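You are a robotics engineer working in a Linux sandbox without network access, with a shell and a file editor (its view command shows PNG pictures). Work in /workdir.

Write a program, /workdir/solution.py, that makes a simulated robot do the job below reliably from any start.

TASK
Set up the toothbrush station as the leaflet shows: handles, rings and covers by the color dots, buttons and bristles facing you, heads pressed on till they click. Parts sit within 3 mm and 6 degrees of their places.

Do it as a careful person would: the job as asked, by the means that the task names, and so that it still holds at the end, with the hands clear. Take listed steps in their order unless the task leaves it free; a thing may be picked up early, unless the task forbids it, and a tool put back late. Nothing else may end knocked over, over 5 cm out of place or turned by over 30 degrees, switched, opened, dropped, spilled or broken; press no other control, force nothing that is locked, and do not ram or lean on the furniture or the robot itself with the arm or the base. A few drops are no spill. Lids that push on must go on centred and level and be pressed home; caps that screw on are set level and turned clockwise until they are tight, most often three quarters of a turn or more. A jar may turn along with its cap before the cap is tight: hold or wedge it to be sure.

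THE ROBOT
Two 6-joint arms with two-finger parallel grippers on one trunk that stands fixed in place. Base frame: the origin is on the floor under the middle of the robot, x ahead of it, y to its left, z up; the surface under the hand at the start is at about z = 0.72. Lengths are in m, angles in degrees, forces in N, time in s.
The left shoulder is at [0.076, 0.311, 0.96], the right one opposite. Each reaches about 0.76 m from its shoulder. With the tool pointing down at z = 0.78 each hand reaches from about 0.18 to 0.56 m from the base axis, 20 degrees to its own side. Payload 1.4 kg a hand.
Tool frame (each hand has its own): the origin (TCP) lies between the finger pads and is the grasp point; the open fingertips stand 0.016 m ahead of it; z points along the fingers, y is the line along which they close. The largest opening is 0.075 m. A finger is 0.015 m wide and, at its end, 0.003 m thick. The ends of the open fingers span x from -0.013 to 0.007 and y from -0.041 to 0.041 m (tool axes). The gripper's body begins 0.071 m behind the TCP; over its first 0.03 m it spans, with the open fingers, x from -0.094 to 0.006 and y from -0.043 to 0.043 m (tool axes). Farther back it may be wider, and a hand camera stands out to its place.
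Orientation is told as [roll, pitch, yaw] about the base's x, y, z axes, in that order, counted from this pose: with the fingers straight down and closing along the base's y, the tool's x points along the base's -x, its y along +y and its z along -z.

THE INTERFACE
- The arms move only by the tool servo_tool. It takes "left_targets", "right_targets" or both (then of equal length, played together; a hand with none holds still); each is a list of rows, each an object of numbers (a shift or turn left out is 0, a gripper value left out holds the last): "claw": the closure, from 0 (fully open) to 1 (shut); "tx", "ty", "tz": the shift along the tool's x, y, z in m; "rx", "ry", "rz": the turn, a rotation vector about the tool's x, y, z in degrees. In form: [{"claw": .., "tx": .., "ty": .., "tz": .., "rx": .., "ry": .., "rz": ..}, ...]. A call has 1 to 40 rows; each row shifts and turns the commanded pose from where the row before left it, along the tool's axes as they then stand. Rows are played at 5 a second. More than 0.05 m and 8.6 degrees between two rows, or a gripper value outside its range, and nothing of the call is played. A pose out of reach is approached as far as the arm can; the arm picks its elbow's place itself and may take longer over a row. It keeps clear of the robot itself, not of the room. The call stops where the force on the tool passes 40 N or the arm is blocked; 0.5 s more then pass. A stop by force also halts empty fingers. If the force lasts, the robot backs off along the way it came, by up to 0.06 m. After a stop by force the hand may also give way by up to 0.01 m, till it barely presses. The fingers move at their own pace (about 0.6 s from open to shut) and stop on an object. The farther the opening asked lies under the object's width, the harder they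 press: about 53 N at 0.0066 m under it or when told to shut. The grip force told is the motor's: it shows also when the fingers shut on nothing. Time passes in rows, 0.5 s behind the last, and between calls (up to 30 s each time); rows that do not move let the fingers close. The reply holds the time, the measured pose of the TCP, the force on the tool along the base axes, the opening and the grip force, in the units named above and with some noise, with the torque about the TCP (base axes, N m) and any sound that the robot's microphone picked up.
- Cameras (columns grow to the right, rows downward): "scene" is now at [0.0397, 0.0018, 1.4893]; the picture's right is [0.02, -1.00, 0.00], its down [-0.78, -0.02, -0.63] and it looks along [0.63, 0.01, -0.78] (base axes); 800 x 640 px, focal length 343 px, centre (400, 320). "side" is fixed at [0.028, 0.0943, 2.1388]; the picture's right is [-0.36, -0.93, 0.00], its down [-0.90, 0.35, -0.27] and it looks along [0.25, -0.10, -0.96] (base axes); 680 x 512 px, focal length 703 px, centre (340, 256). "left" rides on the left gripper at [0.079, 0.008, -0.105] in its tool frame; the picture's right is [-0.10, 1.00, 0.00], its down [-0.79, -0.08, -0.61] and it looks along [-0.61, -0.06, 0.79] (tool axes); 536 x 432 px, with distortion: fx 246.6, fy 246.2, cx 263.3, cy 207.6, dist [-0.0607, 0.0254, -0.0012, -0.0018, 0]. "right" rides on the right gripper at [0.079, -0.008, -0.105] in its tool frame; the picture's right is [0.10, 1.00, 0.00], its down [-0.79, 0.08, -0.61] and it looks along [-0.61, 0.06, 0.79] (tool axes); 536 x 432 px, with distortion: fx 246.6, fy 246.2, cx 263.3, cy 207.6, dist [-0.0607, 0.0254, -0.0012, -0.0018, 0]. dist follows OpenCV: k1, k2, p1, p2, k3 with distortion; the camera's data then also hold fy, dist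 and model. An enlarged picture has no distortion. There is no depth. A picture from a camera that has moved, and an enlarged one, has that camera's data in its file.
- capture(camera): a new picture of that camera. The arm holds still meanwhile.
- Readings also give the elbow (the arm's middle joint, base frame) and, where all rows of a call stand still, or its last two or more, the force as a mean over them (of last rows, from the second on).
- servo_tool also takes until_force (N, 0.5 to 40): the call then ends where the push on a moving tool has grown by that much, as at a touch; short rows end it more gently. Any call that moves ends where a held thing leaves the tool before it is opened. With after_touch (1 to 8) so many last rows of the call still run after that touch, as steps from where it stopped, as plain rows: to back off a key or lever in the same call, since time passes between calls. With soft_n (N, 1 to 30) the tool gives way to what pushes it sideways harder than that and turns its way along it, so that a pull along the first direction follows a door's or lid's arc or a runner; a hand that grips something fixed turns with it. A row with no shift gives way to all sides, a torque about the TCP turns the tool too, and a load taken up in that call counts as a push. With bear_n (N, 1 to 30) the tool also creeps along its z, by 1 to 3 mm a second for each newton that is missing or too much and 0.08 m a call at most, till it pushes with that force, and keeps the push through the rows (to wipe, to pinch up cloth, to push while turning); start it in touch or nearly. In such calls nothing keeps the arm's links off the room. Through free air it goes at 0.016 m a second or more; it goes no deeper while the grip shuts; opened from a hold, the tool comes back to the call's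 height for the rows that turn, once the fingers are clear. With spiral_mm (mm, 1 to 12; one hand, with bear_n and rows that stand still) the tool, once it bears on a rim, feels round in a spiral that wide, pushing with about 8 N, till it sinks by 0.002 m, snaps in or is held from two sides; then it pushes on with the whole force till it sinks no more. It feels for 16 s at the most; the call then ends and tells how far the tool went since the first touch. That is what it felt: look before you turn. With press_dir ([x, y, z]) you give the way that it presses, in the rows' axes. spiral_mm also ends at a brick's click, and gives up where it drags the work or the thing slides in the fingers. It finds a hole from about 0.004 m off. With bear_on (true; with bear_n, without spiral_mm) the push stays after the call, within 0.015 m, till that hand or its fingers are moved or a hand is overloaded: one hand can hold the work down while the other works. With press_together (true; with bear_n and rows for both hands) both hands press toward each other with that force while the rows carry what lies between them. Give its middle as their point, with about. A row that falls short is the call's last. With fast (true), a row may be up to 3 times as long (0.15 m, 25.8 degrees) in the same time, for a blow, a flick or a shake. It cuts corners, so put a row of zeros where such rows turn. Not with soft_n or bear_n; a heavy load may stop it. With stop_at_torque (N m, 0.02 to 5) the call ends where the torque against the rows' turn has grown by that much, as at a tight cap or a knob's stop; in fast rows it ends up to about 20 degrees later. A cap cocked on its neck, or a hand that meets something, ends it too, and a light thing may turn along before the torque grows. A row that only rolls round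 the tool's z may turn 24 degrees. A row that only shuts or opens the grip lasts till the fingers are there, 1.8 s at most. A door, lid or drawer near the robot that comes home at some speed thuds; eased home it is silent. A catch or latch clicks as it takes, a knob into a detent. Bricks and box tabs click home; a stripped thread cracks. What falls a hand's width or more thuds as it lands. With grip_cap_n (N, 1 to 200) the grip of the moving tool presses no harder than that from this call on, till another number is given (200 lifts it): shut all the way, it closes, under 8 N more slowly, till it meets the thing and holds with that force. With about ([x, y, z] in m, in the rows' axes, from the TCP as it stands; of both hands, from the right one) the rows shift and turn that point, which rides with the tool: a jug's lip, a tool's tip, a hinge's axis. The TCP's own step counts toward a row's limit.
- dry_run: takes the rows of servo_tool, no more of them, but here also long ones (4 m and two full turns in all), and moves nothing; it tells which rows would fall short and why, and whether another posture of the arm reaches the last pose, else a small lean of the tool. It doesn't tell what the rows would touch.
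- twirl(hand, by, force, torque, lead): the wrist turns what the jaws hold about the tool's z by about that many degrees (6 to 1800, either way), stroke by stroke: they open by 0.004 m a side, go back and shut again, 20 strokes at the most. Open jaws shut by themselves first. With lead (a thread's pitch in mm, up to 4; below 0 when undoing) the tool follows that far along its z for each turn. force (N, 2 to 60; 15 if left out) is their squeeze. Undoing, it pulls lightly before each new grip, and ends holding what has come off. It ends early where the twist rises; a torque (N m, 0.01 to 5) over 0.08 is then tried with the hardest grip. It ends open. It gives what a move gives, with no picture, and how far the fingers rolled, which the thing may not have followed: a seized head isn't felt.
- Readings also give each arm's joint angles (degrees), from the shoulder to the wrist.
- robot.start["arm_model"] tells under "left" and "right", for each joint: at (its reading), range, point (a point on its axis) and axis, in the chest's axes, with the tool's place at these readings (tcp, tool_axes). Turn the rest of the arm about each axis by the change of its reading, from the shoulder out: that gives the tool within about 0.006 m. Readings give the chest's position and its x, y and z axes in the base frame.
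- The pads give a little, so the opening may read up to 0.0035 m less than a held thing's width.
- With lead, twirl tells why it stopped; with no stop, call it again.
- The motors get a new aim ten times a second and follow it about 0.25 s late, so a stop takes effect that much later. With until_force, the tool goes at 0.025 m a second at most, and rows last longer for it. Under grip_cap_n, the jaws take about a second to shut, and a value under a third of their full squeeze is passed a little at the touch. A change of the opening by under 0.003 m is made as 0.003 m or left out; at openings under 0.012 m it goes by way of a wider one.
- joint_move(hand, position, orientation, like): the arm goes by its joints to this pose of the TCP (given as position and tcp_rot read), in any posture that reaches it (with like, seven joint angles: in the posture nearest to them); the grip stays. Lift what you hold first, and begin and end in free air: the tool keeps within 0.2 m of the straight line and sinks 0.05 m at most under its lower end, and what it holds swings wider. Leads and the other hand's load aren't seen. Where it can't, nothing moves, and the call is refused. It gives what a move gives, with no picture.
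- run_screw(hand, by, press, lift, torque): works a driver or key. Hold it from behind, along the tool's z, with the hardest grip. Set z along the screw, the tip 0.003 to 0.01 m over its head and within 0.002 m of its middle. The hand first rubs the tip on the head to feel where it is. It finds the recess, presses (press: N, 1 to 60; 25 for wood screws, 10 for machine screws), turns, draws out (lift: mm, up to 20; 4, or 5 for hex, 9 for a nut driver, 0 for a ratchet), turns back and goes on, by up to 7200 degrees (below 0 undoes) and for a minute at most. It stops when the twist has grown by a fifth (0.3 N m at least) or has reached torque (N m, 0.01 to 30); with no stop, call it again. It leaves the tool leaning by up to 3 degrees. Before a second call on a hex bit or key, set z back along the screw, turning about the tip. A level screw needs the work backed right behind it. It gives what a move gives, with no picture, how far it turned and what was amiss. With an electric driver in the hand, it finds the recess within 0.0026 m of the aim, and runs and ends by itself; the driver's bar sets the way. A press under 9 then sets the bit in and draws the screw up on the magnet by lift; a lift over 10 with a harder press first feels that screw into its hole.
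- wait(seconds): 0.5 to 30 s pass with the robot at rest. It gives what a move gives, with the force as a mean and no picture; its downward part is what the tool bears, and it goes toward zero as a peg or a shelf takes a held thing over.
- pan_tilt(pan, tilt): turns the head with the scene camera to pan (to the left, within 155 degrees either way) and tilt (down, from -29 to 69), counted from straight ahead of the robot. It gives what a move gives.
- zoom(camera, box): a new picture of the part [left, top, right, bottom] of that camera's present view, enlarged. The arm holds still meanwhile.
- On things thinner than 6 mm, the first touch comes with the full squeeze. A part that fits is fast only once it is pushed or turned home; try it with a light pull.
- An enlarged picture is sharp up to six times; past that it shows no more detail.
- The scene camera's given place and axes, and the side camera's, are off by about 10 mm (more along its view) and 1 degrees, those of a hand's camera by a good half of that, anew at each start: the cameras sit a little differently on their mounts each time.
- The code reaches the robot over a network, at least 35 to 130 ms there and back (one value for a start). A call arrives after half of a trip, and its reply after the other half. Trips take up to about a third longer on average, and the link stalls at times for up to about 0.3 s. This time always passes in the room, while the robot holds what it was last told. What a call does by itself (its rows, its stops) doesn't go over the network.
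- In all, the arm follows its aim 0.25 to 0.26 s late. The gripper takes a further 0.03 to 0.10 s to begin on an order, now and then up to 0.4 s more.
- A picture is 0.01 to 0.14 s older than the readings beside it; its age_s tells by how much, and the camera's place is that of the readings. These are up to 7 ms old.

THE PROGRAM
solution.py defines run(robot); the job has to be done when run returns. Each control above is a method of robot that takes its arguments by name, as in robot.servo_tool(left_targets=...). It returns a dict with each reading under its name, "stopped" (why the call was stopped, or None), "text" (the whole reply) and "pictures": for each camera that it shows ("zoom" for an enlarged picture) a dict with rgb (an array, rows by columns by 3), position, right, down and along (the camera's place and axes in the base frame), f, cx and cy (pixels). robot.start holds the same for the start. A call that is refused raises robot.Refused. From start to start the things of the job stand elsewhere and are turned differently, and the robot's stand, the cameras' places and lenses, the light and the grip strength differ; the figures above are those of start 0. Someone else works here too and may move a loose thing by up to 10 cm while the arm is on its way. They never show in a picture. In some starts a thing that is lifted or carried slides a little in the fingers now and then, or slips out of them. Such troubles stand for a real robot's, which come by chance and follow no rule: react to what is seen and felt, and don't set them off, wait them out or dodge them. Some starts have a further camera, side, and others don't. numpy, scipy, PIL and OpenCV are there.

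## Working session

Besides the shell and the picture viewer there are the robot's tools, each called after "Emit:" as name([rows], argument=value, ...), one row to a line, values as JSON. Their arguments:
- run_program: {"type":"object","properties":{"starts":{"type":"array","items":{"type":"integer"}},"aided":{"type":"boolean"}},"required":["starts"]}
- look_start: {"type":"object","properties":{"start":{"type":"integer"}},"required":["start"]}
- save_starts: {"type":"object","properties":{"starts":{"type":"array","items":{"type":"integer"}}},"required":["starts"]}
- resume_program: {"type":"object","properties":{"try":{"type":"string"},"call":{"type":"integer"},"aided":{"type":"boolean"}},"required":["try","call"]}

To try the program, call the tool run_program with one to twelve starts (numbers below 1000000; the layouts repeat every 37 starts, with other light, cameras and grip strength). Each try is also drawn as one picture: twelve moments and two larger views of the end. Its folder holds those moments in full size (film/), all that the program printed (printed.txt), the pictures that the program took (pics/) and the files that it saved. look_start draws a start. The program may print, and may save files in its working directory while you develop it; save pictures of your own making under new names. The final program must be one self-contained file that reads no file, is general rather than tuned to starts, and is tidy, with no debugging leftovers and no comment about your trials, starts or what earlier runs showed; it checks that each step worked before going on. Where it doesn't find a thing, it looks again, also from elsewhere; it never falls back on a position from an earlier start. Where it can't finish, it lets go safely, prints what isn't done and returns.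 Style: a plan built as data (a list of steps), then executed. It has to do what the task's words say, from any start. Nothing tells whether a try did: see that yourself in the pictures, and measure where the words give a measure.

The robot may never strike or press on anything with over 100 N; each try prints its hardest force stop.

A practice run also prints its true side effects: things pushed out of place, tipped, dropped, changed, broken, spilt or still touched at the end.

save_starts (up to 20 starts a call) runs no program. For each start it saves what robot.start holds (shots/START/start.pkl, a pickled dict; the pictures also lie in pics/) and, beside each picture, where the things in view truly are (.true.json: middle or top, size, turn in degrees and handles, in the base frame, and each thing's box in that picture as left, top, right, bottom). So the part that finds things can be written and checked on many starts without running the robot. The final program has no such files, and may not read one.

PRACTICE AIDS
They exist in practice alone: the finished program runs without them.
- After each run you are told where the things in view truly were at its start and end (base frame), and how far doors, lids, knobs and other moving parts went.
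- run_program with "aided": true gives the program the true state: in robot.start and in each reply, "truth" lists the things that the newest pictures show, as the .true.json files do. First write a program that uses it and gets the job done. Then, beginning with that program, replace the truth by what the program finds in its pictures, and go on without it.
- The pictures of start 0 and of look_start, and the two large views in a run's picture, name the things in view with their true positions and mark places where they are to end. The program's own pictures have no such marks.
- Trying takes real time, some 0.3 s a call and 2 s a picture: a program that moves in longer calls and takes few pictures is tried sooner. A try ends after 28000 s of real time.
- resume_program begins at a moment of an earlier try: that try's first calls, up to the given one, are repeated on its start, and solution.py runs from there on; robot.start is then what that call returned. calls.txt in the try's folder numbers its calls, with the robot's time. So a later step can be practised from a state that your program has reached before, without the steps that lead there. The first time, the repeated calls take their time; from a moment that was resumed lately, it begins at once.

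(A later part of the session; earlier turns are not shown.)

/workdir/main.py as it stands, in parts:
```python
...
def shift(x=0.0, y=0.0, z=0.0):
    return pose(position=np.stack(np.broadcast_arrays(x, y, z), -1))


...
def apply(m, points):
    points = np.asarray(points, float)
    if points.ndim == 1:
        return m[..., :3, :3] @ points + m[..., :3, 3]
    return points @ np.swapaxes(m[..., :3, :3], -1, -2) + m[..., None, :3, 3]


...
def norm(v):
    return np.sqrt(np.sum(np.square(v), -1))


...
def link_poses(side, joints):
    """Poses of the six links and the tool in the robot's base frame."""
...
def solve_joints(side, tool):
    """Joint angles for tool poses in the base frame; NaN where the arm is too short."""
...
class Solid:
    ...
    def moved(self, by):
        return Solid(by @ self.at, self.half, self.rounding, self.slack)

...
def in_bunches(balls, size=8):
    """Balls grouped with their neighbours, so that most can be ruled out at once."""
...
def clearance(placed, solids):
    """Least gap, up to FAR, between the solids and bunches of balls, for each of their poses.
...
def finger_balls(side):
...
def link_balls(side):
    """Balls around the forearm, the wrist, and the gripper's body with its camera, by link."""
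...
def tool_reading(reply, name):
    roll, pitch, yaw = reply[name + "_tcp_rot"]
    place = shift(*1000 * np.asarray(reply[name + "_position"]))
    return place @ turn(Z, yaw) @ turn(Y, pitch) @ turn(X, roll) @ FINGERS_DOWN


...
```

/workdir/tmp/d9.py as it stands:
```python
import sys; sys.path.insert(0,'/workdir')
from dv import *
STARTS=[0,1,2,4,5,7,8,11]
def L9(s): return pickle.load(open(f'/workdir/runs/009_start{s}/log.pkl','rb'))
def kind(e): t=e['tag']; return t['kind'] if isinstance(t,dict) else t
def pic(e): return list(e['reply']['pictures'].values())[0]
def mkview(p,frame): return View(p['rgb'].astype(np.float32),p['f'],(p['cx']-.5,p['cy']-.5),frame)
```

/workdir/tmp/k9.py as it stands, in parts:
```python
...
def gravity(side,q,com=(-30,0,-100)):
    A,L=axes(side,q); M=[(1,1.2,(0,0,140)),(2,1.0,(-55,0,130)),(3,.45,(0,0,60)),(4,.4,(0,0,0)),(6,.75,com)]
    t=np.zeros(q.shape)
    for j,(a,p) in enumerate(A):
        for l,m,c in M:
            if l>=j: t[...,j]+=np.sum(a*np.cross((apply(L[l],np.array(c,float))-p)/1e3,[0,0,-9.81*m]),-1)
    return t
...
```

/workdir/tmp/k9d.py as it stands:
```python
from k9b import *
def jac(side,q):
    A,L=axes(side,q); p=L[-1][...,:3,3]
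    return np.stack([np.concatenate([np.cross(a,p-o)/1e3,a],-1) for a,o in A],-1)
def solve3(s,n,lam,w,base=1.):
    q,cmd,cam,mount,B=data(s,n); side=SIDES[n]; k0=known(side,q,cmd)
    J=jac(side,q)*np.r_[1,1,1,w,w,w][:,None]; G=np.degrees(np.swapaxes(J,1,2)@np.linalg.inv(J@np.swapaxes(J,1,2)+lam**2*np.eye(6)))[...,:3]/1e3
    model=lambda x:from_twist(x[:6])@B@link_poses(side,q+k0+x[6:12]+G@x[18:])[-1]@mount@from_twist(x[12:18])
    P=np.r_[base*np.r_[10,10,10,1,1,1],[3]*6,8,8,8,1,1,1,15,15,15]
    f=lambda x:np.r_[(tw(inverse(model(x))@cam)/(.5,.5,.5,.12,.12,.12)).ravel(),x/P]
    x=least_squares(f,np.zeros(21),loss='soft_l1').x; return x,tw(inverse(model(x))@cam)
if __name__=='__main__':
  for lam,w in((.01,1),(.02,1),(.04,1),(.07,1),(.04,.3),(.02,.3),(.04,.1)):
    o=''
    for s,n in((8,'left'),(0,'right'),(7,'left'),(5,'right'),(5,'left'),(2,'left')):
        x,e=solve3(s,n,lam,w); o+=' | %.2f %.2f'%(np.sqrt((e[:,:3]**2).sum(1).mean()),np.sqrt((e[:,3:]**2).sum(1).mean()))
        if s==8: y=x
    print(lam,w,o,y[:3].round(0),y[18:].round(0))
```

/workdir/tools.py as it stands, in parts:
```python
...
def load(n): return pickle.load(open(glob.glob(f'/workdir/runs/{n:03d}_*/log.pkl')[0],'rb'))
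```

```bash
cd /workdir/tmp; cat > p9d.py <<'EOF'
from d9 import *
R=pickle.load(open('p9.pkl','rb')); R=[r for r in R if r[2]>1]
LB={k:in_bunches(b) for k,b in link_balls(-1).items()}; FB={s:in_bunches(finger_balls(s)) for s in(1,-1)}
def gaps(q,S): L=link_poses(-1,q); return clearance([(L[k],b) for k,b in LB.items() if k!=2]+[(L[6]@shift(y=37.5*s),b) for s,b in FB.items()],S)
P=[box((-300,156),(-418,418),(805,846)),rod(56,846,1000).moved(shift(62,-300))]
F=[r for r in R if r[2]<99]; qa=np.array([(r[1][r[2]-2]+r[1][r[2]-1])/2 for r in F]); ok=np.vstack([r[1][:r[2]-1] for r in R])
g=gaps(qa,P); print(np.sort(g).round(0)); print(np.percentile(gaps(ok,P),(0,.3,1,2)))
odd=qa[g>14]; L=link_poses(-1,odd); c=apply(L[6],np.array([88,-7,-120.]))
for i in range(len(odd))[::2]: print(odd[i].round(0),g[g>14][i].round(0),'cam',c[i].round(0),'tcp',L[6][i,:3,3].round(0),'wrist',L[4][i,:3,3].round(0))
EOF
python p9d.py
```

```text
[-22. -17. -16. -12.  -8.  -6.  -4.  -4.  -4.  -4.  -4.  -3.  -2.  -2.  -2.  -2.  -2.  -1.  -1.  -1.  -1.  -1.  -0.  -0.  -0.   0.   0.   1.   1.   1.   1.   1.   1.   1.   1.   1.   1.   2.   2.
   2.   2.   2.   2.   2.   2.   2.   2.   3.   3.   3.   3.   3.   4.   4.   4.   4.   4.   5.   5.   5.   6.   6.   6.   6.   6.   7.   7.   7.   7.   7.   8.   8.   8.   8.   9.   9.   9.   9.
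  10.  10.  10.  10.  11.  11.  11.  11.  11.  11.  12.  12.  12.  12.  12.  12.  12.  12.  13.  13.  13.  13.  13.  13.  13.  14.  14.  14.  14.  15.  15.  15.  15.  15.  15.  16.  16.  16.  18.
  18.  19.]
[-18.49  -6.24   0.1    3.3 ]
[ 63.   1. 140.  21. 109.  24.] 15.0 cam [ 103. -151.  907.] tcp [214. -82. 836.] wrist [ 174.  -78. 1003.]
[ 75.  17. 132.   4. 130. -33.] 14.0 cam [ 200. -125.  932.] tcp [267. -19. 852.] wrist [142.  -3. 968.]
[ 65.  -9. 153.  -8.  96.  43.] 18.0 cam [ 66. -98. 894.] tcp [180.  -9. 860.] wrist [ 152.  -99. 1004.]
[ 61.  17. 125.  31. 102. -10.] 14.0 cam [ 183. -160.  930.] tcp [235. -74. 820.] wrist [209. -34. 985.]
[ 55. -17. 143.  37.  96.  25.] 16.0 cam [  80. -197.  961.] tcp [ 182. -128.  876.] wrist [ 174. -139. 1047.]
[ 29. -22. 161.  22. 110.  42.] 19.0 cam [  96. -207.  887.] tcp [ 225. -240.  820.] wrist [ 192. -226.  988.]
[ 14. -24. 136.  64.  88.  -4.] 15.0 cam [ 102. -303. 1037.] tcp [ 190. -262.  924.] wrist [ 222. -258. 1093.]
```

```bash
cd /workdir/tmp
cat > ks.py <<'EOF'
from k9d import *
T=[];E=[];Gv=[]
for s in STARTS:
    for r in D9[s]['rec']:
        if r['kind']=='look':
            n=r['hand']; rp=r['reply']; F=np.r_[rp.get(n+'_mean force',rp[n+'_contact_force']),rp[n+'_torque']]
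            if abs(r['q'][4]-90)<45 and r['q'][2]>60: T.append(jac(SIDES[n],r['q']).T@F); E.append(np.radians(r['cmd']-r['q'])); Gv.append(gravity(SIDES[n],r['q']))
T=np.array(T);E=np.array(E);Gv=np.array(Gv)
for j in range(6):
    A=np.c_[E[:,j],Gv[:,j],np.ones(len(E))]; c=np.linalg.lstsq(A,T[:,j],rcond=1e-6)[0]; print(j,c.round(3),'res %.3f of %.3f'%((T[:,j]-A@c).std(),T[:,j].std()))
# arrival accuracy
A=[];
for s in STARTS:
    L=L9(s)
    for i,e in enumerate(L[:-1]):
        if kind(e)=='move' and kind(L[i+1])=='still':
            n=e['tag']['hand']; side=SIDES[n]; q=solve_joints(side,tool_reading(e['reply'],n)); q2=solve_joints(side,tool_reading(L[i+1]['reply'],n)); g=e['tag']['goal']; d=np.sign(g-e['tag']['path'][-3])
            P=lambda q:link_poses(side,q)[-1][:3,3]
            A.append(np.r_[(q2-g)*d,norm(P(q2)-P(g)),norm(P(q2)-P(q)),len(e['tag']['path'])])
A=np.array(A); print('overshoot mean',A[:,:6].mean(0),'sd',A[:,:6].std(0)); print('tcp err',np.percentile(A[:,6],(50,90,100)),'drift after',np.percentile(A[:,7],(50,90,100)),'rows',np.median(A[:,8]))
EOF
python ks.py
```

```text
0 [-25.5    0.    -0.02] res 0.340 of 0.393
1 [12.63  0.07 -0.25] res 0.430 of 0.558
2 [-76.3   -0.13   0.74] res 0.579 of 1.496
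3 [28.2  -0.24  0.31] res 0.865 of 1.008
4 [ 0.92  0.56 -0.  ] res 0.157 of 0.171
5 [-5.61 -1.11  0.  ] res 0.154 of 0.170
overshoot mean [0.01 0.25 0.1  0.22 0.11 0.29] sd [0.15 0.48 0.36 0.38 0.28 0.26]
tcp err [2.44 4.79 9.1 ] drift after [0.88 1.58 3.61] rows 16.0
```

```bash
cd /workdir && ls && wc -l src/* && cat build.py && cat src/0* src/10_geometry.py src/20_pieces.py src/25_solids.py
```

```text
__pycache__
build.py
cal0.py
dev.py
dv.py
kin.py
main.py
pics
rec.py
runs
shots
solution.py
src
start0
tmp
tools.py
vis.py
  151 src/10_geometry.py
  100 src/20_pieces.py
   78 src/25_solids.py
  114 src/30_shapes.py
   28 src/35_colour.py
  205 src/40_fitting.py
  159 src/50_arm.py
   69 src/55_routes.py
  904 total
"""dev: joins src/*.py into main.py"""
import glob
open('/workdir/main.py','w').write(''.join(open(f).read() for f in sorted(glob.glob('/workdir/src/*.py'))).rstrip()+'\n')
"""Sets up the toothbrush station with two arms and their cameras.

Lengths are in mm, angles in degrees, forces in N.  Poses are 4x4 matrices in the
station's frame: origin in the middle of its top, x away from the robot, z up.
"""
from dataclasses import dataclass, field

import cv2
import numpy as np
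from scipy.sparse.csgraph import dijkstra
from scipy.spatial import ConvexHull

cv2.setNumThreads(1)


class Trouble(Exception):
    """An action did not work out; its step may be tried again."""


# ---------------------------------------------------------------- rigid motions

X, Y, Z = np.eye(3)


def pose(rotation=np.eye(3), position=(0, 0, 0)):
    rotation, position = np.asarray(rotation), np.asarray(position)
    result = np.zeros(np.broadcast_shapes(rotation.shape[:-2], position.shape[:-1]) + (4, 4))
    result[..., :3, :3] = rotation
    result[..., :3, 3] = position
    result[..., 3, 3] = 1
    return result


def shift(x=0.0, y=0.0, z=0.0):
    return pose(position=np.stack(np.broadcast_arrays(x, y, z), -1))


def turn(axis, degrees):
    """Rotation about a unit axis; an array of angles gives an array of poses."""
    angle = np.radians(degrees)[..., None, None]
    skew = np.array([[0, -axis[2], axis[1]], [axis[2], 0, -axis[0]], [-axis[1], axis[0], 0]])
    return pose(np.eye(3) + np.sin(angle) * skew + (1 - np.cos(angle)) * (skew @ skew))


def inverse(m):
    back = np.swapaxes(m[..., :3, :3], -1, -2)
    return pose(back, -(back @ m[..., :3, 3:])[..., 0])


def apply(m, points):
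    points = np.asarray(points, float)
    if points.ndim == 1:
        return m[..., :3, :3] @ points + m[..., :3, 3]
    return points @ np.swapaxes(m[..., :3, :3], -1, -2) + m[..., None, :3, 3]


def from_twist(twist):
    """Pose of a shift followed by a rotation vector in degrees."""
    return pose(cv2.Rodrigues(np.radians(twist[3:]))[0], twist[:3])


def to_twist(m):
    r = m[:3, :3]
    vector = np.array([r[2, 1] - r[1, 2], r[0, 2] - r[2, 0], r[1, 0] - r[0, 1]]) / 2
    sine, cosine = norm(vector), (np.trace(r) - 1) / 2
    if cosine < -0.9:
        vector = cv2.Rodrigues(r.copy())[0][:, 0]
    elif sine > 1e-12:
        vector *= np.arctan2(sine, cosine) / sine
    return np.r_[m[:3, 3], np.degrees(vector)]


def norm(v):
    return np.sqrt(np.sum(np.square(v), -1))


def unit(v):
    return v / np.maximum(norm(v), 1e-12)[..., None]


def angle_between(a, b):
    return np.degrees(np.arccos(np.clip(np.sum(unit(a) * unit(b), -1), -1, 1)))


def wrap(degrees, period=360):
    return (degrees + period / 2) % period - period / 2


def between(a, b, share):
    return a @ from_twist(to_twist(inverse(a) @ b) * share)


def swing(source, target):
    """The least rotation that takes one direction to another."""
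    return turn(unit(np.cross(source, target)), angle_between(source, target))


# ---------------------------------------------------------------- arm kinematics

SIDES = {"left": 1, "right": -1}
SHOULDER = np.array([60.0, 300.0, 960.0])
SHOULDER_OFFSET, UPPER_ARM, FOREARM, ELBOW_OFFSET, WRIST = 20.0, 264.0, 245.0, 60.0, 74.4
TOOL = np.array([44.0, 0.0, 165.9])
JOINT_RANGE = np.array([[-148, 173], [-88, 118], [2, 175], [-88, 88], [2, 178], [-118, 118]])
FINGERS_DOWN = turn(Y, 180)


def link_poses(side, joints):
    """Poses of the six links and the tool in the robot's base frame."""
    q = np.moveaxis(np.asarray(joints, float), -1, 0)
    links = [shift(*SHOULDER * (1, side, 1)) @ turn(Z, -side * q[0])]
    for step in (shift(x=SHOULDER_OFFSET) @ turn(Y, q[1]),
                 shift(z=UPPER_ARM) @ turn(Y, q[2]),
                 shift(-ELBOW_OFFSET, 0, FOREARM) @ turn(Y, q[3]),
                 shift(z=WRIST) @ turn(X, -side * (q[4] - 90)),
                 turn(Z, -side * q[5]),
                 shift(*TOOL)):
        links.append(links[-1] @ step)
    return links


def solve_joints(side, tool):
    """Joint angles for tool poses in the base frame; NaN where the arm is too short."""
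    wrist = apply(tool, -TOOL) - SHOULDER * (1, side, 1)
    yaw = np.arctan2(wrist[..., 1], wrist[..., 0])
    r = turn(Z, -np.degrees(yaw)) @ tool
    sway = np.arcsin(np.clip(-r[..., 1, 2], -1, 1))
    pitch = np.arctan2(r[..., 0, 2], r[..., 2, 2]) % (2 * np.pi)
    roll = np.arctan2(r[..., 1, 0], r[..., 1, 1])
    out = norm(wrist[..., :2]) - SHOULDER_OFFSET - WRIST * np.sin(pitch)
    up = wrist[..., 2] - WRIST * np.cos(pitch)
    forearm = np.hypot(FOREARM, ELBOW_OFFSET)
    cosine = (out ** 2 + up ** 2 - UPPER_ARM ** 2 - forearm ** 2) / (2 * UPPER_ARM * forearm)
    bend = np.where(abs(cosine) <= 1, np.arccos(np.clip(cosine, -1, 1)), np.nan)
    lift = np.arctan2(out, up) - np.arctan2(forearm * np.sin(bend), UPPER_ARM + forearm * np.cos(bend))
    elbow = bend + np.arctan2(ELBOW_OFFSET, FOREARM)
    return np.degrees(np.stack([-side * yaw, lift, elbow, pitch - lift - elbow,
                                np.pi / 2 - side * sway, -side * roll], -1))


def joint_margin(joints):
    """Degrees left to the nearest joint limit."""
    margin = np.minimum(joints - JOINT_RANGE[:, 0], JOINT_RANGE[:, 1] - joints).min(-1)
    return np.nan_to_num(margin, nan=-99.0)


def aimed(heading=0.0, pitch=0.0, roll=0.0):
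    """Tool orientation: fingers down, then leaned by pitch toward the heading."""
    return turn(Z, heading) @ turn(Y, np.negative(pitch)) @ FINGERS_DOWN @ turn(Z, roll)


# ---------------------------------------------------------------- models for seeing

class Piece:
    """A convex bit of one colour, or a flat mark facing one way.

    Pieces without edges are never fitted; they only hide what lies behind them.
    """

    def __init__(self, colour, points, edges=True, facing=None):
        self.colour, self.edges, self.facing = colour, edges, facing
        self.points = np.asarray(points, float)
        self.planes = np.unique(ConvexHull(self.points).equations.round(4), axis=0)
        self.centre = (self.points.min(0) + self.points.max(0)) / 2
        self.radius = norm(self.points - self.centre).max()

    def entry(self, eye, rays):
        """Distance along each unit ray at which it enters the piece; inf on a miss."""
        depth = np.full(len(rays), np.inf)
        along = rays @ (self.centre - eye)
        near = np.flatnonzero(norm(self.centre - eye) ** 2 - along ** 2 < self.radius ** 2)
        if len(near):
            slope = rays[near] @ self.planes[:, :3].T + 1e-12
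            cut = -(self.planes[:, :3] @ eye + self.planes[:, 3]) / slope
            enter = np.where(slope < 0, cut, 0).max(1)
            leave = np.where(slope > 0, cut, np.inf).min(1)
            depth[near] = np.where(enter < leave, enter, np.inf)
        return depth

    def shows(self, eye):
        return self.facing is None or unit(eye - self.centre) @ self.facing > 0.1

    def rim(self, eye):
        """Indices of the corners on the outline as seen from the eye, in order."""
        ahead = -self.planes[np.argmax(self.planes[:, :3] @ eye + self.planes[:, 3]), :3]
        right = unit(np.cross(ahead, np.eye(3)[np.argmin(abs(ahead))]))
        flat = (self.points - eye) @ np.c_[right, np.cross(ahead, right), ahead]
        flat = flat[:, :2] / np.maximum(flat[:, 2:], 1e-6)
        return cv2.convexHull((flat - flat.mean(0)).astype(np.float32), returnPoints=False)[:, 0]


def circle(radius, z, facets=36):
    angle = np.arange(facets) * 2 * np.pi / facets
    return np.c_[radius * np.cos(angle), radius * np.sin(angle), np.full(facets, z)]


def lathe(colour, *profile, at=np.eye(4), facets=36, edges=True):
    """A round piece from (height, radius) pairs."""
    return Piece(colour, apply(at, np.vstack([circle(r, z, facets) for z, r in profile])), edges)


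def mark(colour, outline, at):
    points = np.vstack([outline, outline + 0.05 * Z])
    return Piece(colour, apply(at, points), facing=at[:3, 2])


def disc(colour, radius, at):
    return mark(colour, circle(radius, 0), at)


def corners(xs, ys, zs):
    return np.array([(x, y, z) for x in xs for y in ys for z in zs], float)


def block(colour, xs, ys, zs, edges=True):
    return Piece(colour, corners(xs, ys, zs), edges)


class Frame:
    """A pose relative to a parent, how sure it is, and the pieces and solids that ride on it."""

    def __init__(self, local=np.eye(4), parent=None, pieces=(), solids=()):
        self.local, self.parent = local.copy(), parent
        self.pieces, self.solids = list(pieces), list(solids)
        self.covariance = np.zeros((6, 6))

    def chain(self):
        return [self] + (self.parent.chain() if self.parent else [])

    def world(self):
        return self.parent.world() @ self.local if self.parent else self.local

    def attach(self, parent):
        world = self.world()
        self.parent = parent
        self.local = inverse(parent.world()) @ world if parent else world

    def doubt(self, shifts, turns, axes=None, about=(0, 0, 0)):
        """Add uncertainty, given along world axes (or others) about a point of the frame."""
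        axes = np.eye(3) if axes is None else axes[:3, :3]
        back = self.world()[:3, :3].T @ axes
        lever = np.radians(np.cross(about, back.T).T)
        spread = np.block([[back, lever], [np.zeros((3, 3)), back]])
        spread = spread * np.r_[np.broadcast_to(shifts, 3), np.broadcast_to(turns, 3)]
        self.covariance = self.covariance + spread @ spread.T

    def reset(self, local, shifts, turns, **where):
        self.local, self.covariance = local.copy(), np.zeros((6, 6))
        self.doubt(shifts, turns, **where)


# ---------------------------------------------------------------- models for keeping clear

FAR = 40.0


@dataclass
class Solid:
    """A box with rounded upright edges.  Slack says how much nearer than usual one may come."""

    at: np.ndarray
    half: np.ndarray
    rounding: float = 0.0
    slack: float = 0.0

    def moved(self, by):
        return Solid(by @ self.at, self.half, self.rounding, self.slack)

    def distance(self, points):
        over = abs((points - self.at[:3, 3]) @ self.at[:3, :3]) - self.half
        x, y, z = over[..., 0] + self.rounding, over[..., 1] + self.rounding, over[..., 2]
        flat = np.hypot(np.maximum(x, 0), np.maximum(y, 0)) + np.minimum(np.maximum(x, y), 0) - self.rounding
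        return np.hypot(np.maximum(flat, 0), np.maximum(z, 0)) + np.minimum(np.maximum(flat, z), 0)

    def balls(self):
        """Balls (x, y, z, radius) that stand in for the solid when it is carried."""
        radius = self.half.min()
        spans = [np.linspace(radius - half, half - radius, 1 + int(np.ceil(3 * (half - radius) / max(radius, 4))))
                 for half in self.half]
        core = corners(*spans)
        rim = circle(1, 0, 12)[:, :2] * self.half[:2] if self.rounding else corners((-1, 1), (-1, 0, 1), (0,))[:, :2] * self.half[:2]
        ends = np.vstack([np.c_[rim, np.full(len(rim), z)] for z in (-self.half[2], self.half[2])])
        return np.c_[apply(self.at, np.vstack([core, ends])), np.r_[np.full(len(core), radius), np.zeros(len(ends))]]


def box(xs, ys, zs, rounding=0.0, slack=0.0):
    spans = np.array([xs, ys, zs], float)
    return Solid(pose(position=spans.mean(1)), abs(spans[:, 1] - spans[:, 0]) / 2, rounding, slack)


def rod(radius, low, high, slack=0.0):
    return box((-radius, radius), (-radius, radius), (low, high), radius, slack)


def ball_row(start, end, radius, gap=None):
    count = 1 + int(np.ceil(norm(np.subtract(end, start)) / (gap or radius)))
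    return np.c_[np.linspace(start, end, count), np.full(count, radius)]


def in_bunches(balls, size=8):
    """Balls grouped with their neighbours, so that most can be ruled out at once."""
    if len(balls) <= size:
        return np.resize(balls, (1, size, 4))
    ordered = balls[np.argsort(balls[:, np.argmax(np.ptp(balls[:, :3], axis=0))])]
    half = size * max(1, round(len(balls) / size / 2))
    return np.vstack([in_bunches(ordered[:half], size), in_bunches(ordered[half:], size)])


def clearance(placed, solids):
    """Least gap, up to FAR, between the solids and bunches of balls, for each of their poses.

    placed lists pairs of poses (n, 4, 4) and the bunches (m, k, 4) that ride on them.
    """
    gap = np.full(len(placed[0][0]), FAR)
    for poses, bunches in placed:
        middles = bunches[..., :3].mean(1)
        bounds = (norm(bunches[..., :3] - middles[:, None]) + bunches[..., 3]).max(1)
        middle = middles.mean(0)
        bound = (norm(middles - middle) + bounds).max()
        centres, middles = apply(poses, middle), apply(poses, middles)
        for solid in solids:
            near = np.flatnonzero(solid.distance(centres) - bound + solid.slack < gap)
            if len(near):
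                row, bunch = np.nonzero(solid.distance(middles[near]) - bounds + solid.slack < gap[near, None])
                points = apply(poses[near[row]], bunches[bunch, :, :3])
                np.minimum.at(gap, near[row], (solid.distance(points) - bunches[bunch, :, 3]).min(1) + solid.slack)
    return gap

cat: 'src/0*': No such file or directory
```

```bash
cd /workdir && cat src/30_shapes.py src/35_colour.py src/40_fitting.py
```

```text
MAT_Z, TABLE_Z = -30.0, -42.0
BRUSH_ROW, DOT_ROW, FRONT_ROW = 30.0, 7.0, -36.0
BRUSH_PLACES = (93.0, 31.0, -31.0, -93.0)
FRONT_PLACES = {"tube": 95.0, "floss": 30.0, "timer": -34.0, "cup": -93.0}
FACING_ROBOT = turn(Y, -90)


def station_pieces():
    pieces = [block("white", (-65, 65), (-130, 130), (-0.1, 0)),
              block("hole", (-64, 64), (-129, 129), (MAT_Z, -1), edges=False)]
    for y in BRUSH_PLACES:
        pieces += [disc("hole", 13.5, shift(BRUSH_ROW, y)), disc("dot", 6, shift(DOT_ROW, y))]
    for kind, radius in (("tube", 14.5), ("timer", 10.5), ("cup", 17.5)):
        pieces.append(disc("hole", radius, shift(FRONT_ROW, FRONT_PLACES[kind])))
    slot = corners((-8.75, 8.75), (-20.75, 20.75), (0,))
    return pieces + [mark("hole", slot, shift(FRONT_ROW, FRONT_PLACES["floss"]))]


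def handle_pieces(colour):
    return [lathe(colour, (0, 11.9), (1.1, 13), (2, 13)),
            lathe("white", (2, 13), (26, 13)),
            lathe(colour, (26, 13), (98.5, 13), (120.7, 10.6), (122, 9.8)),
            lathe("white", (122, 4.2), (128, 4.2), (128.5, 3.7), facets=24),
            lathe("steel", (128.5, 2), (145.5, 2), (146.8, 0.8), facets=16),
            disc("white", 5, shift(-13.55, 0, 84) @ FACING_ROBOT),
            disc("white", 3, shift(-13.55, 0, 68) @ FACING_ROBOT)]


def ring_pieces(colour):
    return [lathe(colour, (0, 9.6), (0.4, 10), (5.6, 10), (6, 9.6)),
            disc("hole", 5.3, shift(z=6)), disc("hole", 5.3, turn(X, 180))]


def rounded_block(xs, ys, zs, radius):
    inner = corners(*[(low + radius, high - radius) for low, high in (xs, ys, zs)])
    outward = unit(corners((-1, 0, 1), (-1, 0, 1), (-1, 0, 1)))
    points = (inner[:, None] + radius * outward).reshape(-1, 3)
    return points[ConvexHull(points).vertices]


def head_pieces(_):
    return [lathe("white", (0, 6.6), (0.7, 7.25), (12.2, 7.25), (20, 6)),
            lathe("white", (20, 6), (47, 3.55)),
            Piece("white", rounded_block((-1, 4.65), (-5.55, 5.55), (44, 66), 2.2)),
            block("bristle", (-7.8, -1), (-3.9, 3.9), (48.2, 63.9))]


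def cover_pieces(colour):
    return [lathe(colour, (0, 12.5), (28, 12.5), (31, 10.5)), disc("hole", 9.9, turn(X, 180))]


def tube_pieces(_):
    waist, crimp = circle(1, 62) * (8.4, 17, 1), corners((-0.4, 0.4), (-20.6, 20.6), (99.5,))
    return [lathe("orange", (0, 13.2), (0.8, 14), (24, 14)),
            Piece("white", np.vstack([circle(13.5, 24), waist])), Piece("white", np.vstack([waist, crimp]))]


def floss_pieces(_):
    return [Piece("purple", np.vstack([corners((-7.85, 7.85), (-19.7, 19.7), (0, 45)),
                                       corners((-7.6, 7.6), (-16.4, 16.4), (49.8,))]))]


def timer_pieces(_):
    return [lathe("red", (0, 9.1), (0.9, 10), (8, 10)), lathe("red", (62, 10), (69.1, 10), (70, 9.1)),
            lathe("sand", (8, 6), (24, 6), (35, 0.8), facets=16)]


def cup_pieces(_):
    return [lathe("teal", (0, 16.5), (0.5, 17), (24, 17)), lathe("teal", (24, 17), (48, 20.1)),
            disc("hole", 18.55, shift(z=48))]


# Cross-sections of a finger: z, front x, back x, inner y and outer y, counted from the pad.
FINGER = np.array([[15.6, 5, -5, 0, 2.2], [15.2, 6.1, -7.7, 0, 2.76], [-10.5, 5.8, -27.4, 0.47, 7.57],
                   [-30, 6.3, -46.7, 2.1, 14.9], [-45, 6.4, -67, 2.8, 21], [-54, 6.4, -94, 3, 24],
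                   [-70, 6.4, -94, 3, 24]])
WIDEST = 75.0


def finger_pieces(side):
    cuts = [corners((front, back), (side * inner, side * outer), (z,)) for z, front, back, inner, outer in FINGER]
    return [Piece("dark", np.vstack(cuts[:3])), Piece("dark", np.vstack(cuts[2:4])),
            Piece("dark", np.vstack(cuts[3:5]), edges=False), Piece("dark", np.vstack(cuts[4:]), edges=False)]


def finger_balls(side):
    rows, z = [], 14.7
    while z > -68:
        front, back, inner, outer = (np.interp(-z, -FINGER[:, 0], column) for column in FINGER[:, 1:].T)
        radius, y = (outer - inner) / 2, side * (outer + inner) / 2
        rows.append(ball_row((front - radius, y, z), (back + radius, y, z), radius * 1.1, max(4, radius * 1.1)))
        z -= max(3.5, radius * 1.1)
    return np.vstack(rows)


def link_pieces():
    """Rough hulls of the links and the gripper's body, which hide things from the cameras."""
    def hull(*spans):
        return block("dark", *spans, edges=False)
    return [[], [hull((-42, 42), (-48, 48), (-40, 305))], [hull((-102, 30), (-42, 42), (-30, 280))],
            [hull((-48, 48), (-42, 42), (-36, 110))], [hull((-48, 48), (-36, 36), (-36, 50))], [],
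            [hull((-95, 7), (-46, 46), (-100, -62)), hull((-95, -12), (-32, 32), (-170, -100)),
             hull((-14, 76), (-12, 12), (-136, -118))]]


def link_balls(side):
    """Balls around the forearm, the wrist, and the gripper's body with its camera, by link."""
    body = [ball_row((x, -30, -82), (x, 30, -82), 21) for x in (-80, -56, -32, -8)]
    body += [ball_row((-44, 0, -110), (-44, 0, -165), 33), ball_row((-80, 0, -105), (-80, 0, -125), 22),
             ball_row((-10, 5 * side, -126), (75, 5 * side, -126), 10), [[88, 7 * side, -120, 22]]]
    return {2: ball_row((-60, 0, 40), (-60, 0, 245), 44), 3: ball_row((0, 0, 0), (0, 0, 74), 50),
            6: np.vstack(body)}


# ---------------------------------------------------------------- colours

# Hue, its half width, and the ranges of saturation and brightness under neutral light.
PALETTE = {
    "blue": (212, 13, 0.37, 2, 25, 999), "green": (128, 24, 0.27, 2, 25, 999),
    "pink": (341, 16, 0.22, 0.55, 25, 999), "yellow": (50, 9, 0.52, 2, 25, 999),
    "purple": (264, 24, 0.20, 2, 25, 999), "red": (5, 10, 0.51, 2, 25, 999),
    "teal": (173, 13, 0.37, 2, 20, 999), "orange": (25, 10, 0.53, 2, 25, 999),
    "white": (0, 999, -1, 0.155, 68, 999), "steel": (0, 999, -1, 0.17, 35, 999),
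    "bristle": (204, 17, 0.04, 0.58, 40, 999), "sand": (43, 10, 0.33, 0.54, 40, 999),
    "dark": (0, 999, -1, 0.24, -99, 92), "hole": (0, 999, -1, 2, -99, 135),
    "dot": (0, 999, 0.2, 2, 40, 999), "mat": (172, 24, 0.11, 0.33, 25, 175),
    "wood": (36, 11, 0.18, 0.47, 60, 999),
}
COLOURS = list(PALETTE)
COLOUR_TABLE = np.array(list(PALETTE.values()), np.float32)
MAT_TINT = np.array([0.87, 1.08, 1.05])


def membership(colours, kinds):
    """How well RGB values (rows, columns, 3) fit the palette entries of their rows or cells."""
    hue, saturation, value = np.moveaxis(cv2.cvtColor(np.maximum(colours, 1), cv2.COLOR_RGB2HSV), -1, 0)
    middle, width, pale, vivid, dim, bright = np.moveaxis(COLOUR_TABLE[kinds], -1, 0)
    margins = [(width - abs(wrap(hue - middle))) / 7, (saturation - pale) / 0.08, (vivid - saturation) / 0.08,
               (value - dim) / 30, (bright - value) / 40]
    return np.clip(0.5 + np.min(margins, 0), 0, 1)


# ---------------------------------------------------------------- fitting outlines

class View:
    """An undistorted picture and the frame of the camera that took it."""

    def __init__(self, image, focal, centre, frame):
        self.image, self.focal, self.centre, self.frame = image, focal, np.asarray(centre), frame
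        self.size = np.array(image.shape[1::-1])

    def local(self, points):
        return apply(inverse(self.frame.world()), points)

    def pixels(self, local):
        return self.focal * local[..., :2] / np.maximum(local[..., 2:], 1e-3) + self.centre

    def project(self, points):
        return self.pixels(self.local(points))

    def rays(self, pixels):
        flat = (np.asarray(pixels, float) - self.centre) / self.focal
        return unit(np.concatenate([flat, np.ones_like(flat[..., :1])], -1)) @ self.frame.world()[:3, :3].T

    def on_level(self, pixels, z):
        eye, rays = self.frame.world()[:3, 3], self.rays(pixels)
        return eye + rays * (z - eye[2]) / rays[..., 2:]

    def contains(self, pixels, border=0):
        return ((pixels >= border) & (pixels <= self.size - 1 - border)).all(-1)

    def sample(self, pixels):
        return cv2.remap(self.image, pixels.astype(np.float32), None, cv2.INTER_CUBIC,
                         borderMode=cv2.BORDER_REPLICATE)


def first_hits(view, pixels, bodies):
    """Distance to, and colour of, the nearest modelled surface behind each pixel."""
    depth, colour = np.full(len(pixels), np.inf), np.full(len(pixels), -1)
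    eye, rays = view.frame.world()[:3, 3], view.rays(pixels)
    for body in bodies:
        world = body.world()
        own_eye, own_rays = apply(inverse(world), eye), rays @ world[:3, :3]
        for piece in body.pieces:
            if piece.shows(own_eye):
                entry = piece.entry(own_eye, own_rays)
                colour[entry < depth] = COLOURS.index(piece.colour)
                depth = np.minimum(depth, entry)
    return depth, colour


class Outline:
    """Points on the visible outline of a body in a view, and the edges found near them."""

    SPACING = 5.0
    STEP_ASIDE = 0.7

    def __init__(self, view, body, bodies):
        self.view, self.body = view, body
        to_view = inverse(view.frame.world()) @ body.world()
        eye = inverse(to_view)[:3, 3]
        found = [self.along(piece, eye) for piece in body.pieces if piece.edges and piece.shows(eye)]
        points, outward, inside, spacing = (np.concatenate(column) for column in zip(*found))
        local = apply(to_view, points)
        pixels = view.pixels(local)
        keep = np.flatnonzero((local[:, 2] > 15) & view.contains(pixels, 4))
        normals = unit((outward[keep] @ to_view[:3, :3].T)[:, :2])
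        aside = normals * (self.STEP_ASIDE * view.focal / local[keep, 2:])
        depth, colour = first_hits(view, np.vstack([pixels[keep] - aside, pixels[keep] + aside]), bodies)
        depth, colour, distance = depth.reshape(2, -1), colour.reshape(2, -1), norm(local[keep])
        seen = (colour[0] == inside[keep]) & (colour[1] != inside[keep])
        seen &= (depth[0] > distance - 14) & (depth[1] > distance - 4)
        keep = keep[seen]
        self.points, self.pixels, self.normals = points[keep], pixels[keep], normals[seen]
        self.inside, self.spacing = inside[keep], spacing[keep]
        self.scale = view.focal / local[keep, 2]

    def along(self, piece, eye):
        start = piece.points[piece.rim(eye)]
        end = np.roll(start, -1, 0)
        a, b = unit(start - eye), unit(end - eye)
        arc = np.r_[0, np.cumsum(norm(b - a))]
        distance = norm(piece.centre - eye)
        step = max(self.SPACING / self.view.focal, 0.6 / distance, arc[-1] / 160)
        count = int(arc[-1] / step) + 4
        at = np.interp((np.arange(count) + 0.5) * arc[-1] / count, arc, np.arange(len(arc)))
        side, share = at.astype(int), (at % 1)[:, None]
        outward = unit(np.cross(a, b))[side]
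        outward *= -np.sign(outward @ (piece.points.mean(0) - eye))[:, None]
        return (start[side] + share * (end - start)[side], outward,
                np.full(count, COLOURS.index(piece.colour)), np.full(count, arc[-1] / count * distance))

    def search(self, reach):
        """Rate every place within reach (mm) across the outline as the body's edge."""
        self.reach = max(2.5, reach * np.median(self.scale))
        step = max(0.5, self.reach / 14)
        lag = max(1, round(0.9 / step))
        gap = max(lag, round(2.0 / step))
        count = int(self.reach / step) + 1
        across = np.arange(-count - gap, count + gap + 1) * step
        line = self.pixels[:, None] + across[:, None] * self.normals[:, None]
        tangent = (self.normals[:, ::-1] * (0.8, -0.8))[:, None]
        profile = (self.view.sample(line + tangent) + self.view.sample(line - tangent)) / 2
        middle = np.arange(gap, len(across) - gap)
        change = profile[:, middle + lag] - profile[:, middle - lag]
        contrast = norm(change)
        member = membership(profile, self.inside[:, None])
        fitting = (0.1 + member[:, middle - gap]) * (1.1 - 0.7 * member[:, middle + gap]) / 1.21
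        before, peak, after = contrast[:, :-2], contrast[:, 1:-1], contrast[:, 2:]
        is_peak = (peak >= before) & (peak > after) & self.view.contains(line[:, middle[1:-1]], 2)
        nudge = 0.5 * (before - after) / np.minimum(before - 2 * peak + after, -1e-6)
        self.offsets = across[middle[1:-1]] + step * nudge * is_peak
        self.rating = is_peak * fitting[:, 1:-1] * peak ** 2 / (peak ** 2 + 18.0 ** 2) * (peak / 60) ** 0.2
        self.polarity = np.tanh(change[:, 1:-1].sum(-1) / (peak + 1))

    def best_shift(self):
        """How far across itself the outline moves under the best shift in the picture."""
        steps = np.linspace(-self.reach, self.reach, 29)
        near = np.exp(-0.5 * ((self.offsets[:, None] - steps[:, None]) / (self.reach / 12)) ** 2)
        rated = (near * self.rating[:, None]).max(-1)
        shifts = np.stack(np.meshgrid(steps, steps), -1).reshape(-1, 2)
        shifts = shifts[norm(shifts) <= self.reach]
        moved = shifts @ self.normals.T
        index = np.rint((moved + self.reach) / (steps[1] - steps[0])).astype(int)
        total = rated[np.arange(len(rated)), index].sum(1) * (1 - 0.15 * norm(shifts) / self.reach)
        return moved[np.argmax(total)]

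    def linearise(self, free):
        """How far the outline has moved across itself, and its derivatives by the frames."""
        world = apply(self.body.world(), self.points)
        local = self.view.local(world)
        moved = np.sum((self.view.pixels(local) - self.pixels) * self.normals, 1)
        slope = np.c_[self.normals, -np.sum(self.normals * local[:, :2], 1) / local[:, 2]]
        slope = (slope * self.view.focal / local[:, 2:]) @ self.view.frame.world()[:3, :3].T
        jacobian = np.zeros((len(world), 6 * len(free) + 1))
        for index, frame in enumerate(free):
            sign = (frame in self.body.chain()) - (frame in self.view.frame.chain())
            if sign:
                at = frame.world()
                own = sign * slope @ at[:3, :3]
                lever = np.radians(np.cross(apply(inverse(at), world), own))
                jacobian[:, 6 * index:6 * index + 6] = np.c_[own, lever]
        return moved, jacobian

    def choose(self, expected, width):
        """The likeliest edge near the expected offsets: its offset, rating and polarity."""
        score = self.rating * np.exp(-0.5 * ((self.offsets - expected[:, None]) / width) ** 2)
        pick = np.arange(len(score)), score.argmax(1)
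        return self.offsets[pick], self.rating[pick], self.polarity[pick]

    def noise(self):
        return np.hypot(0.3, 0.1 * self.scale)


def fit(views, targets, free, bodies, reach=4.0):
    """Move the free frames, as far as their doubt allows, till the targets' outlines lie on edges.

    Returns for each target the share of its visible outline that does, and that outline's length.
    """
    start = [frame.local.copy() for frame in free]
    prior = np.zeros((6 * len(free) + 1,) * 2)
    prior[-1, -1] = 1 / 0.3 ** 2
    for index, frame in enumerate(free):
        part = slice(6 * index, 6 * index + 6)
        prior[part, part] = np.linalg.inv(frame.covariance + 1e-6 * np.eye(6))
    state, information, first = np.zeros(len(prior)), prior, True
    while True:
        outlines = [Outline(view, body, bodies) for view in views for body in targets]
        outlines = [outline for outline in outlines if len(outline.points) >= 4]
        for outline in outlines:
            outline.search(reach)
        for narrowing in (0.35, 0.25, 0.18, 0.14):
            information, pull = prior.copy(), -prior @ state
            for outline in outlines:
                moved, jacobian = outline.linearise(free)
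                expected = outline.best_shift() if first and reach > 2 else moved
                width = np.maximum(outline.reach * narrowing, 2 * outline.noise())
                offset, rating, polarity = outline.choose(expected, width[:, None])
                jacobian[:, -1] = polarity
                weight = rating / (1 + (2 * (offset - expected) / width) ** 2) ** 2
                weight *= np.minimum(1, outline.spacing / 4) / outline.noise() ** 2
                information += jacobian.T @ (jacobian * weight[:, None])
                pull += jacobian.T @ (weight * (offset - moved - polarity * state[-1]))
            state += np.linalg.solve(information, pull)
            for index, frame in enumerate(free):
                frame.local = start[index] @ from_twist(state[6 * index:6 * index + 6])
            first = False
        if reach <= 1.0:
            break
        reach = max(1.0, reach / 2.5)
    covariance = np.linalg.inv(information)
    for index, frame in enumerate(free):
        frame.covariance = covariance[6 * index:6 * index + 6, 6 * index:6 * index + 6]
    return {body: support([outline for outline in outlines if outline.body is body]) for body in targets}


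def support(outlines):
    good, length = 0.0, 1e-6
    for outline in outlines:
        moved, _ = outline.linearise([])
        slack = np.maximum(1.0, 0.35 * outline.scale)
        offset, rating, _ = outline.choose(moved, slack[:, None])
        good += outline.spacing @ ((abs(offset - moved) < slack) * np.minimum(1, rating / 0.3))
        length += outline.spacing.sum()
    return good / length, length
```

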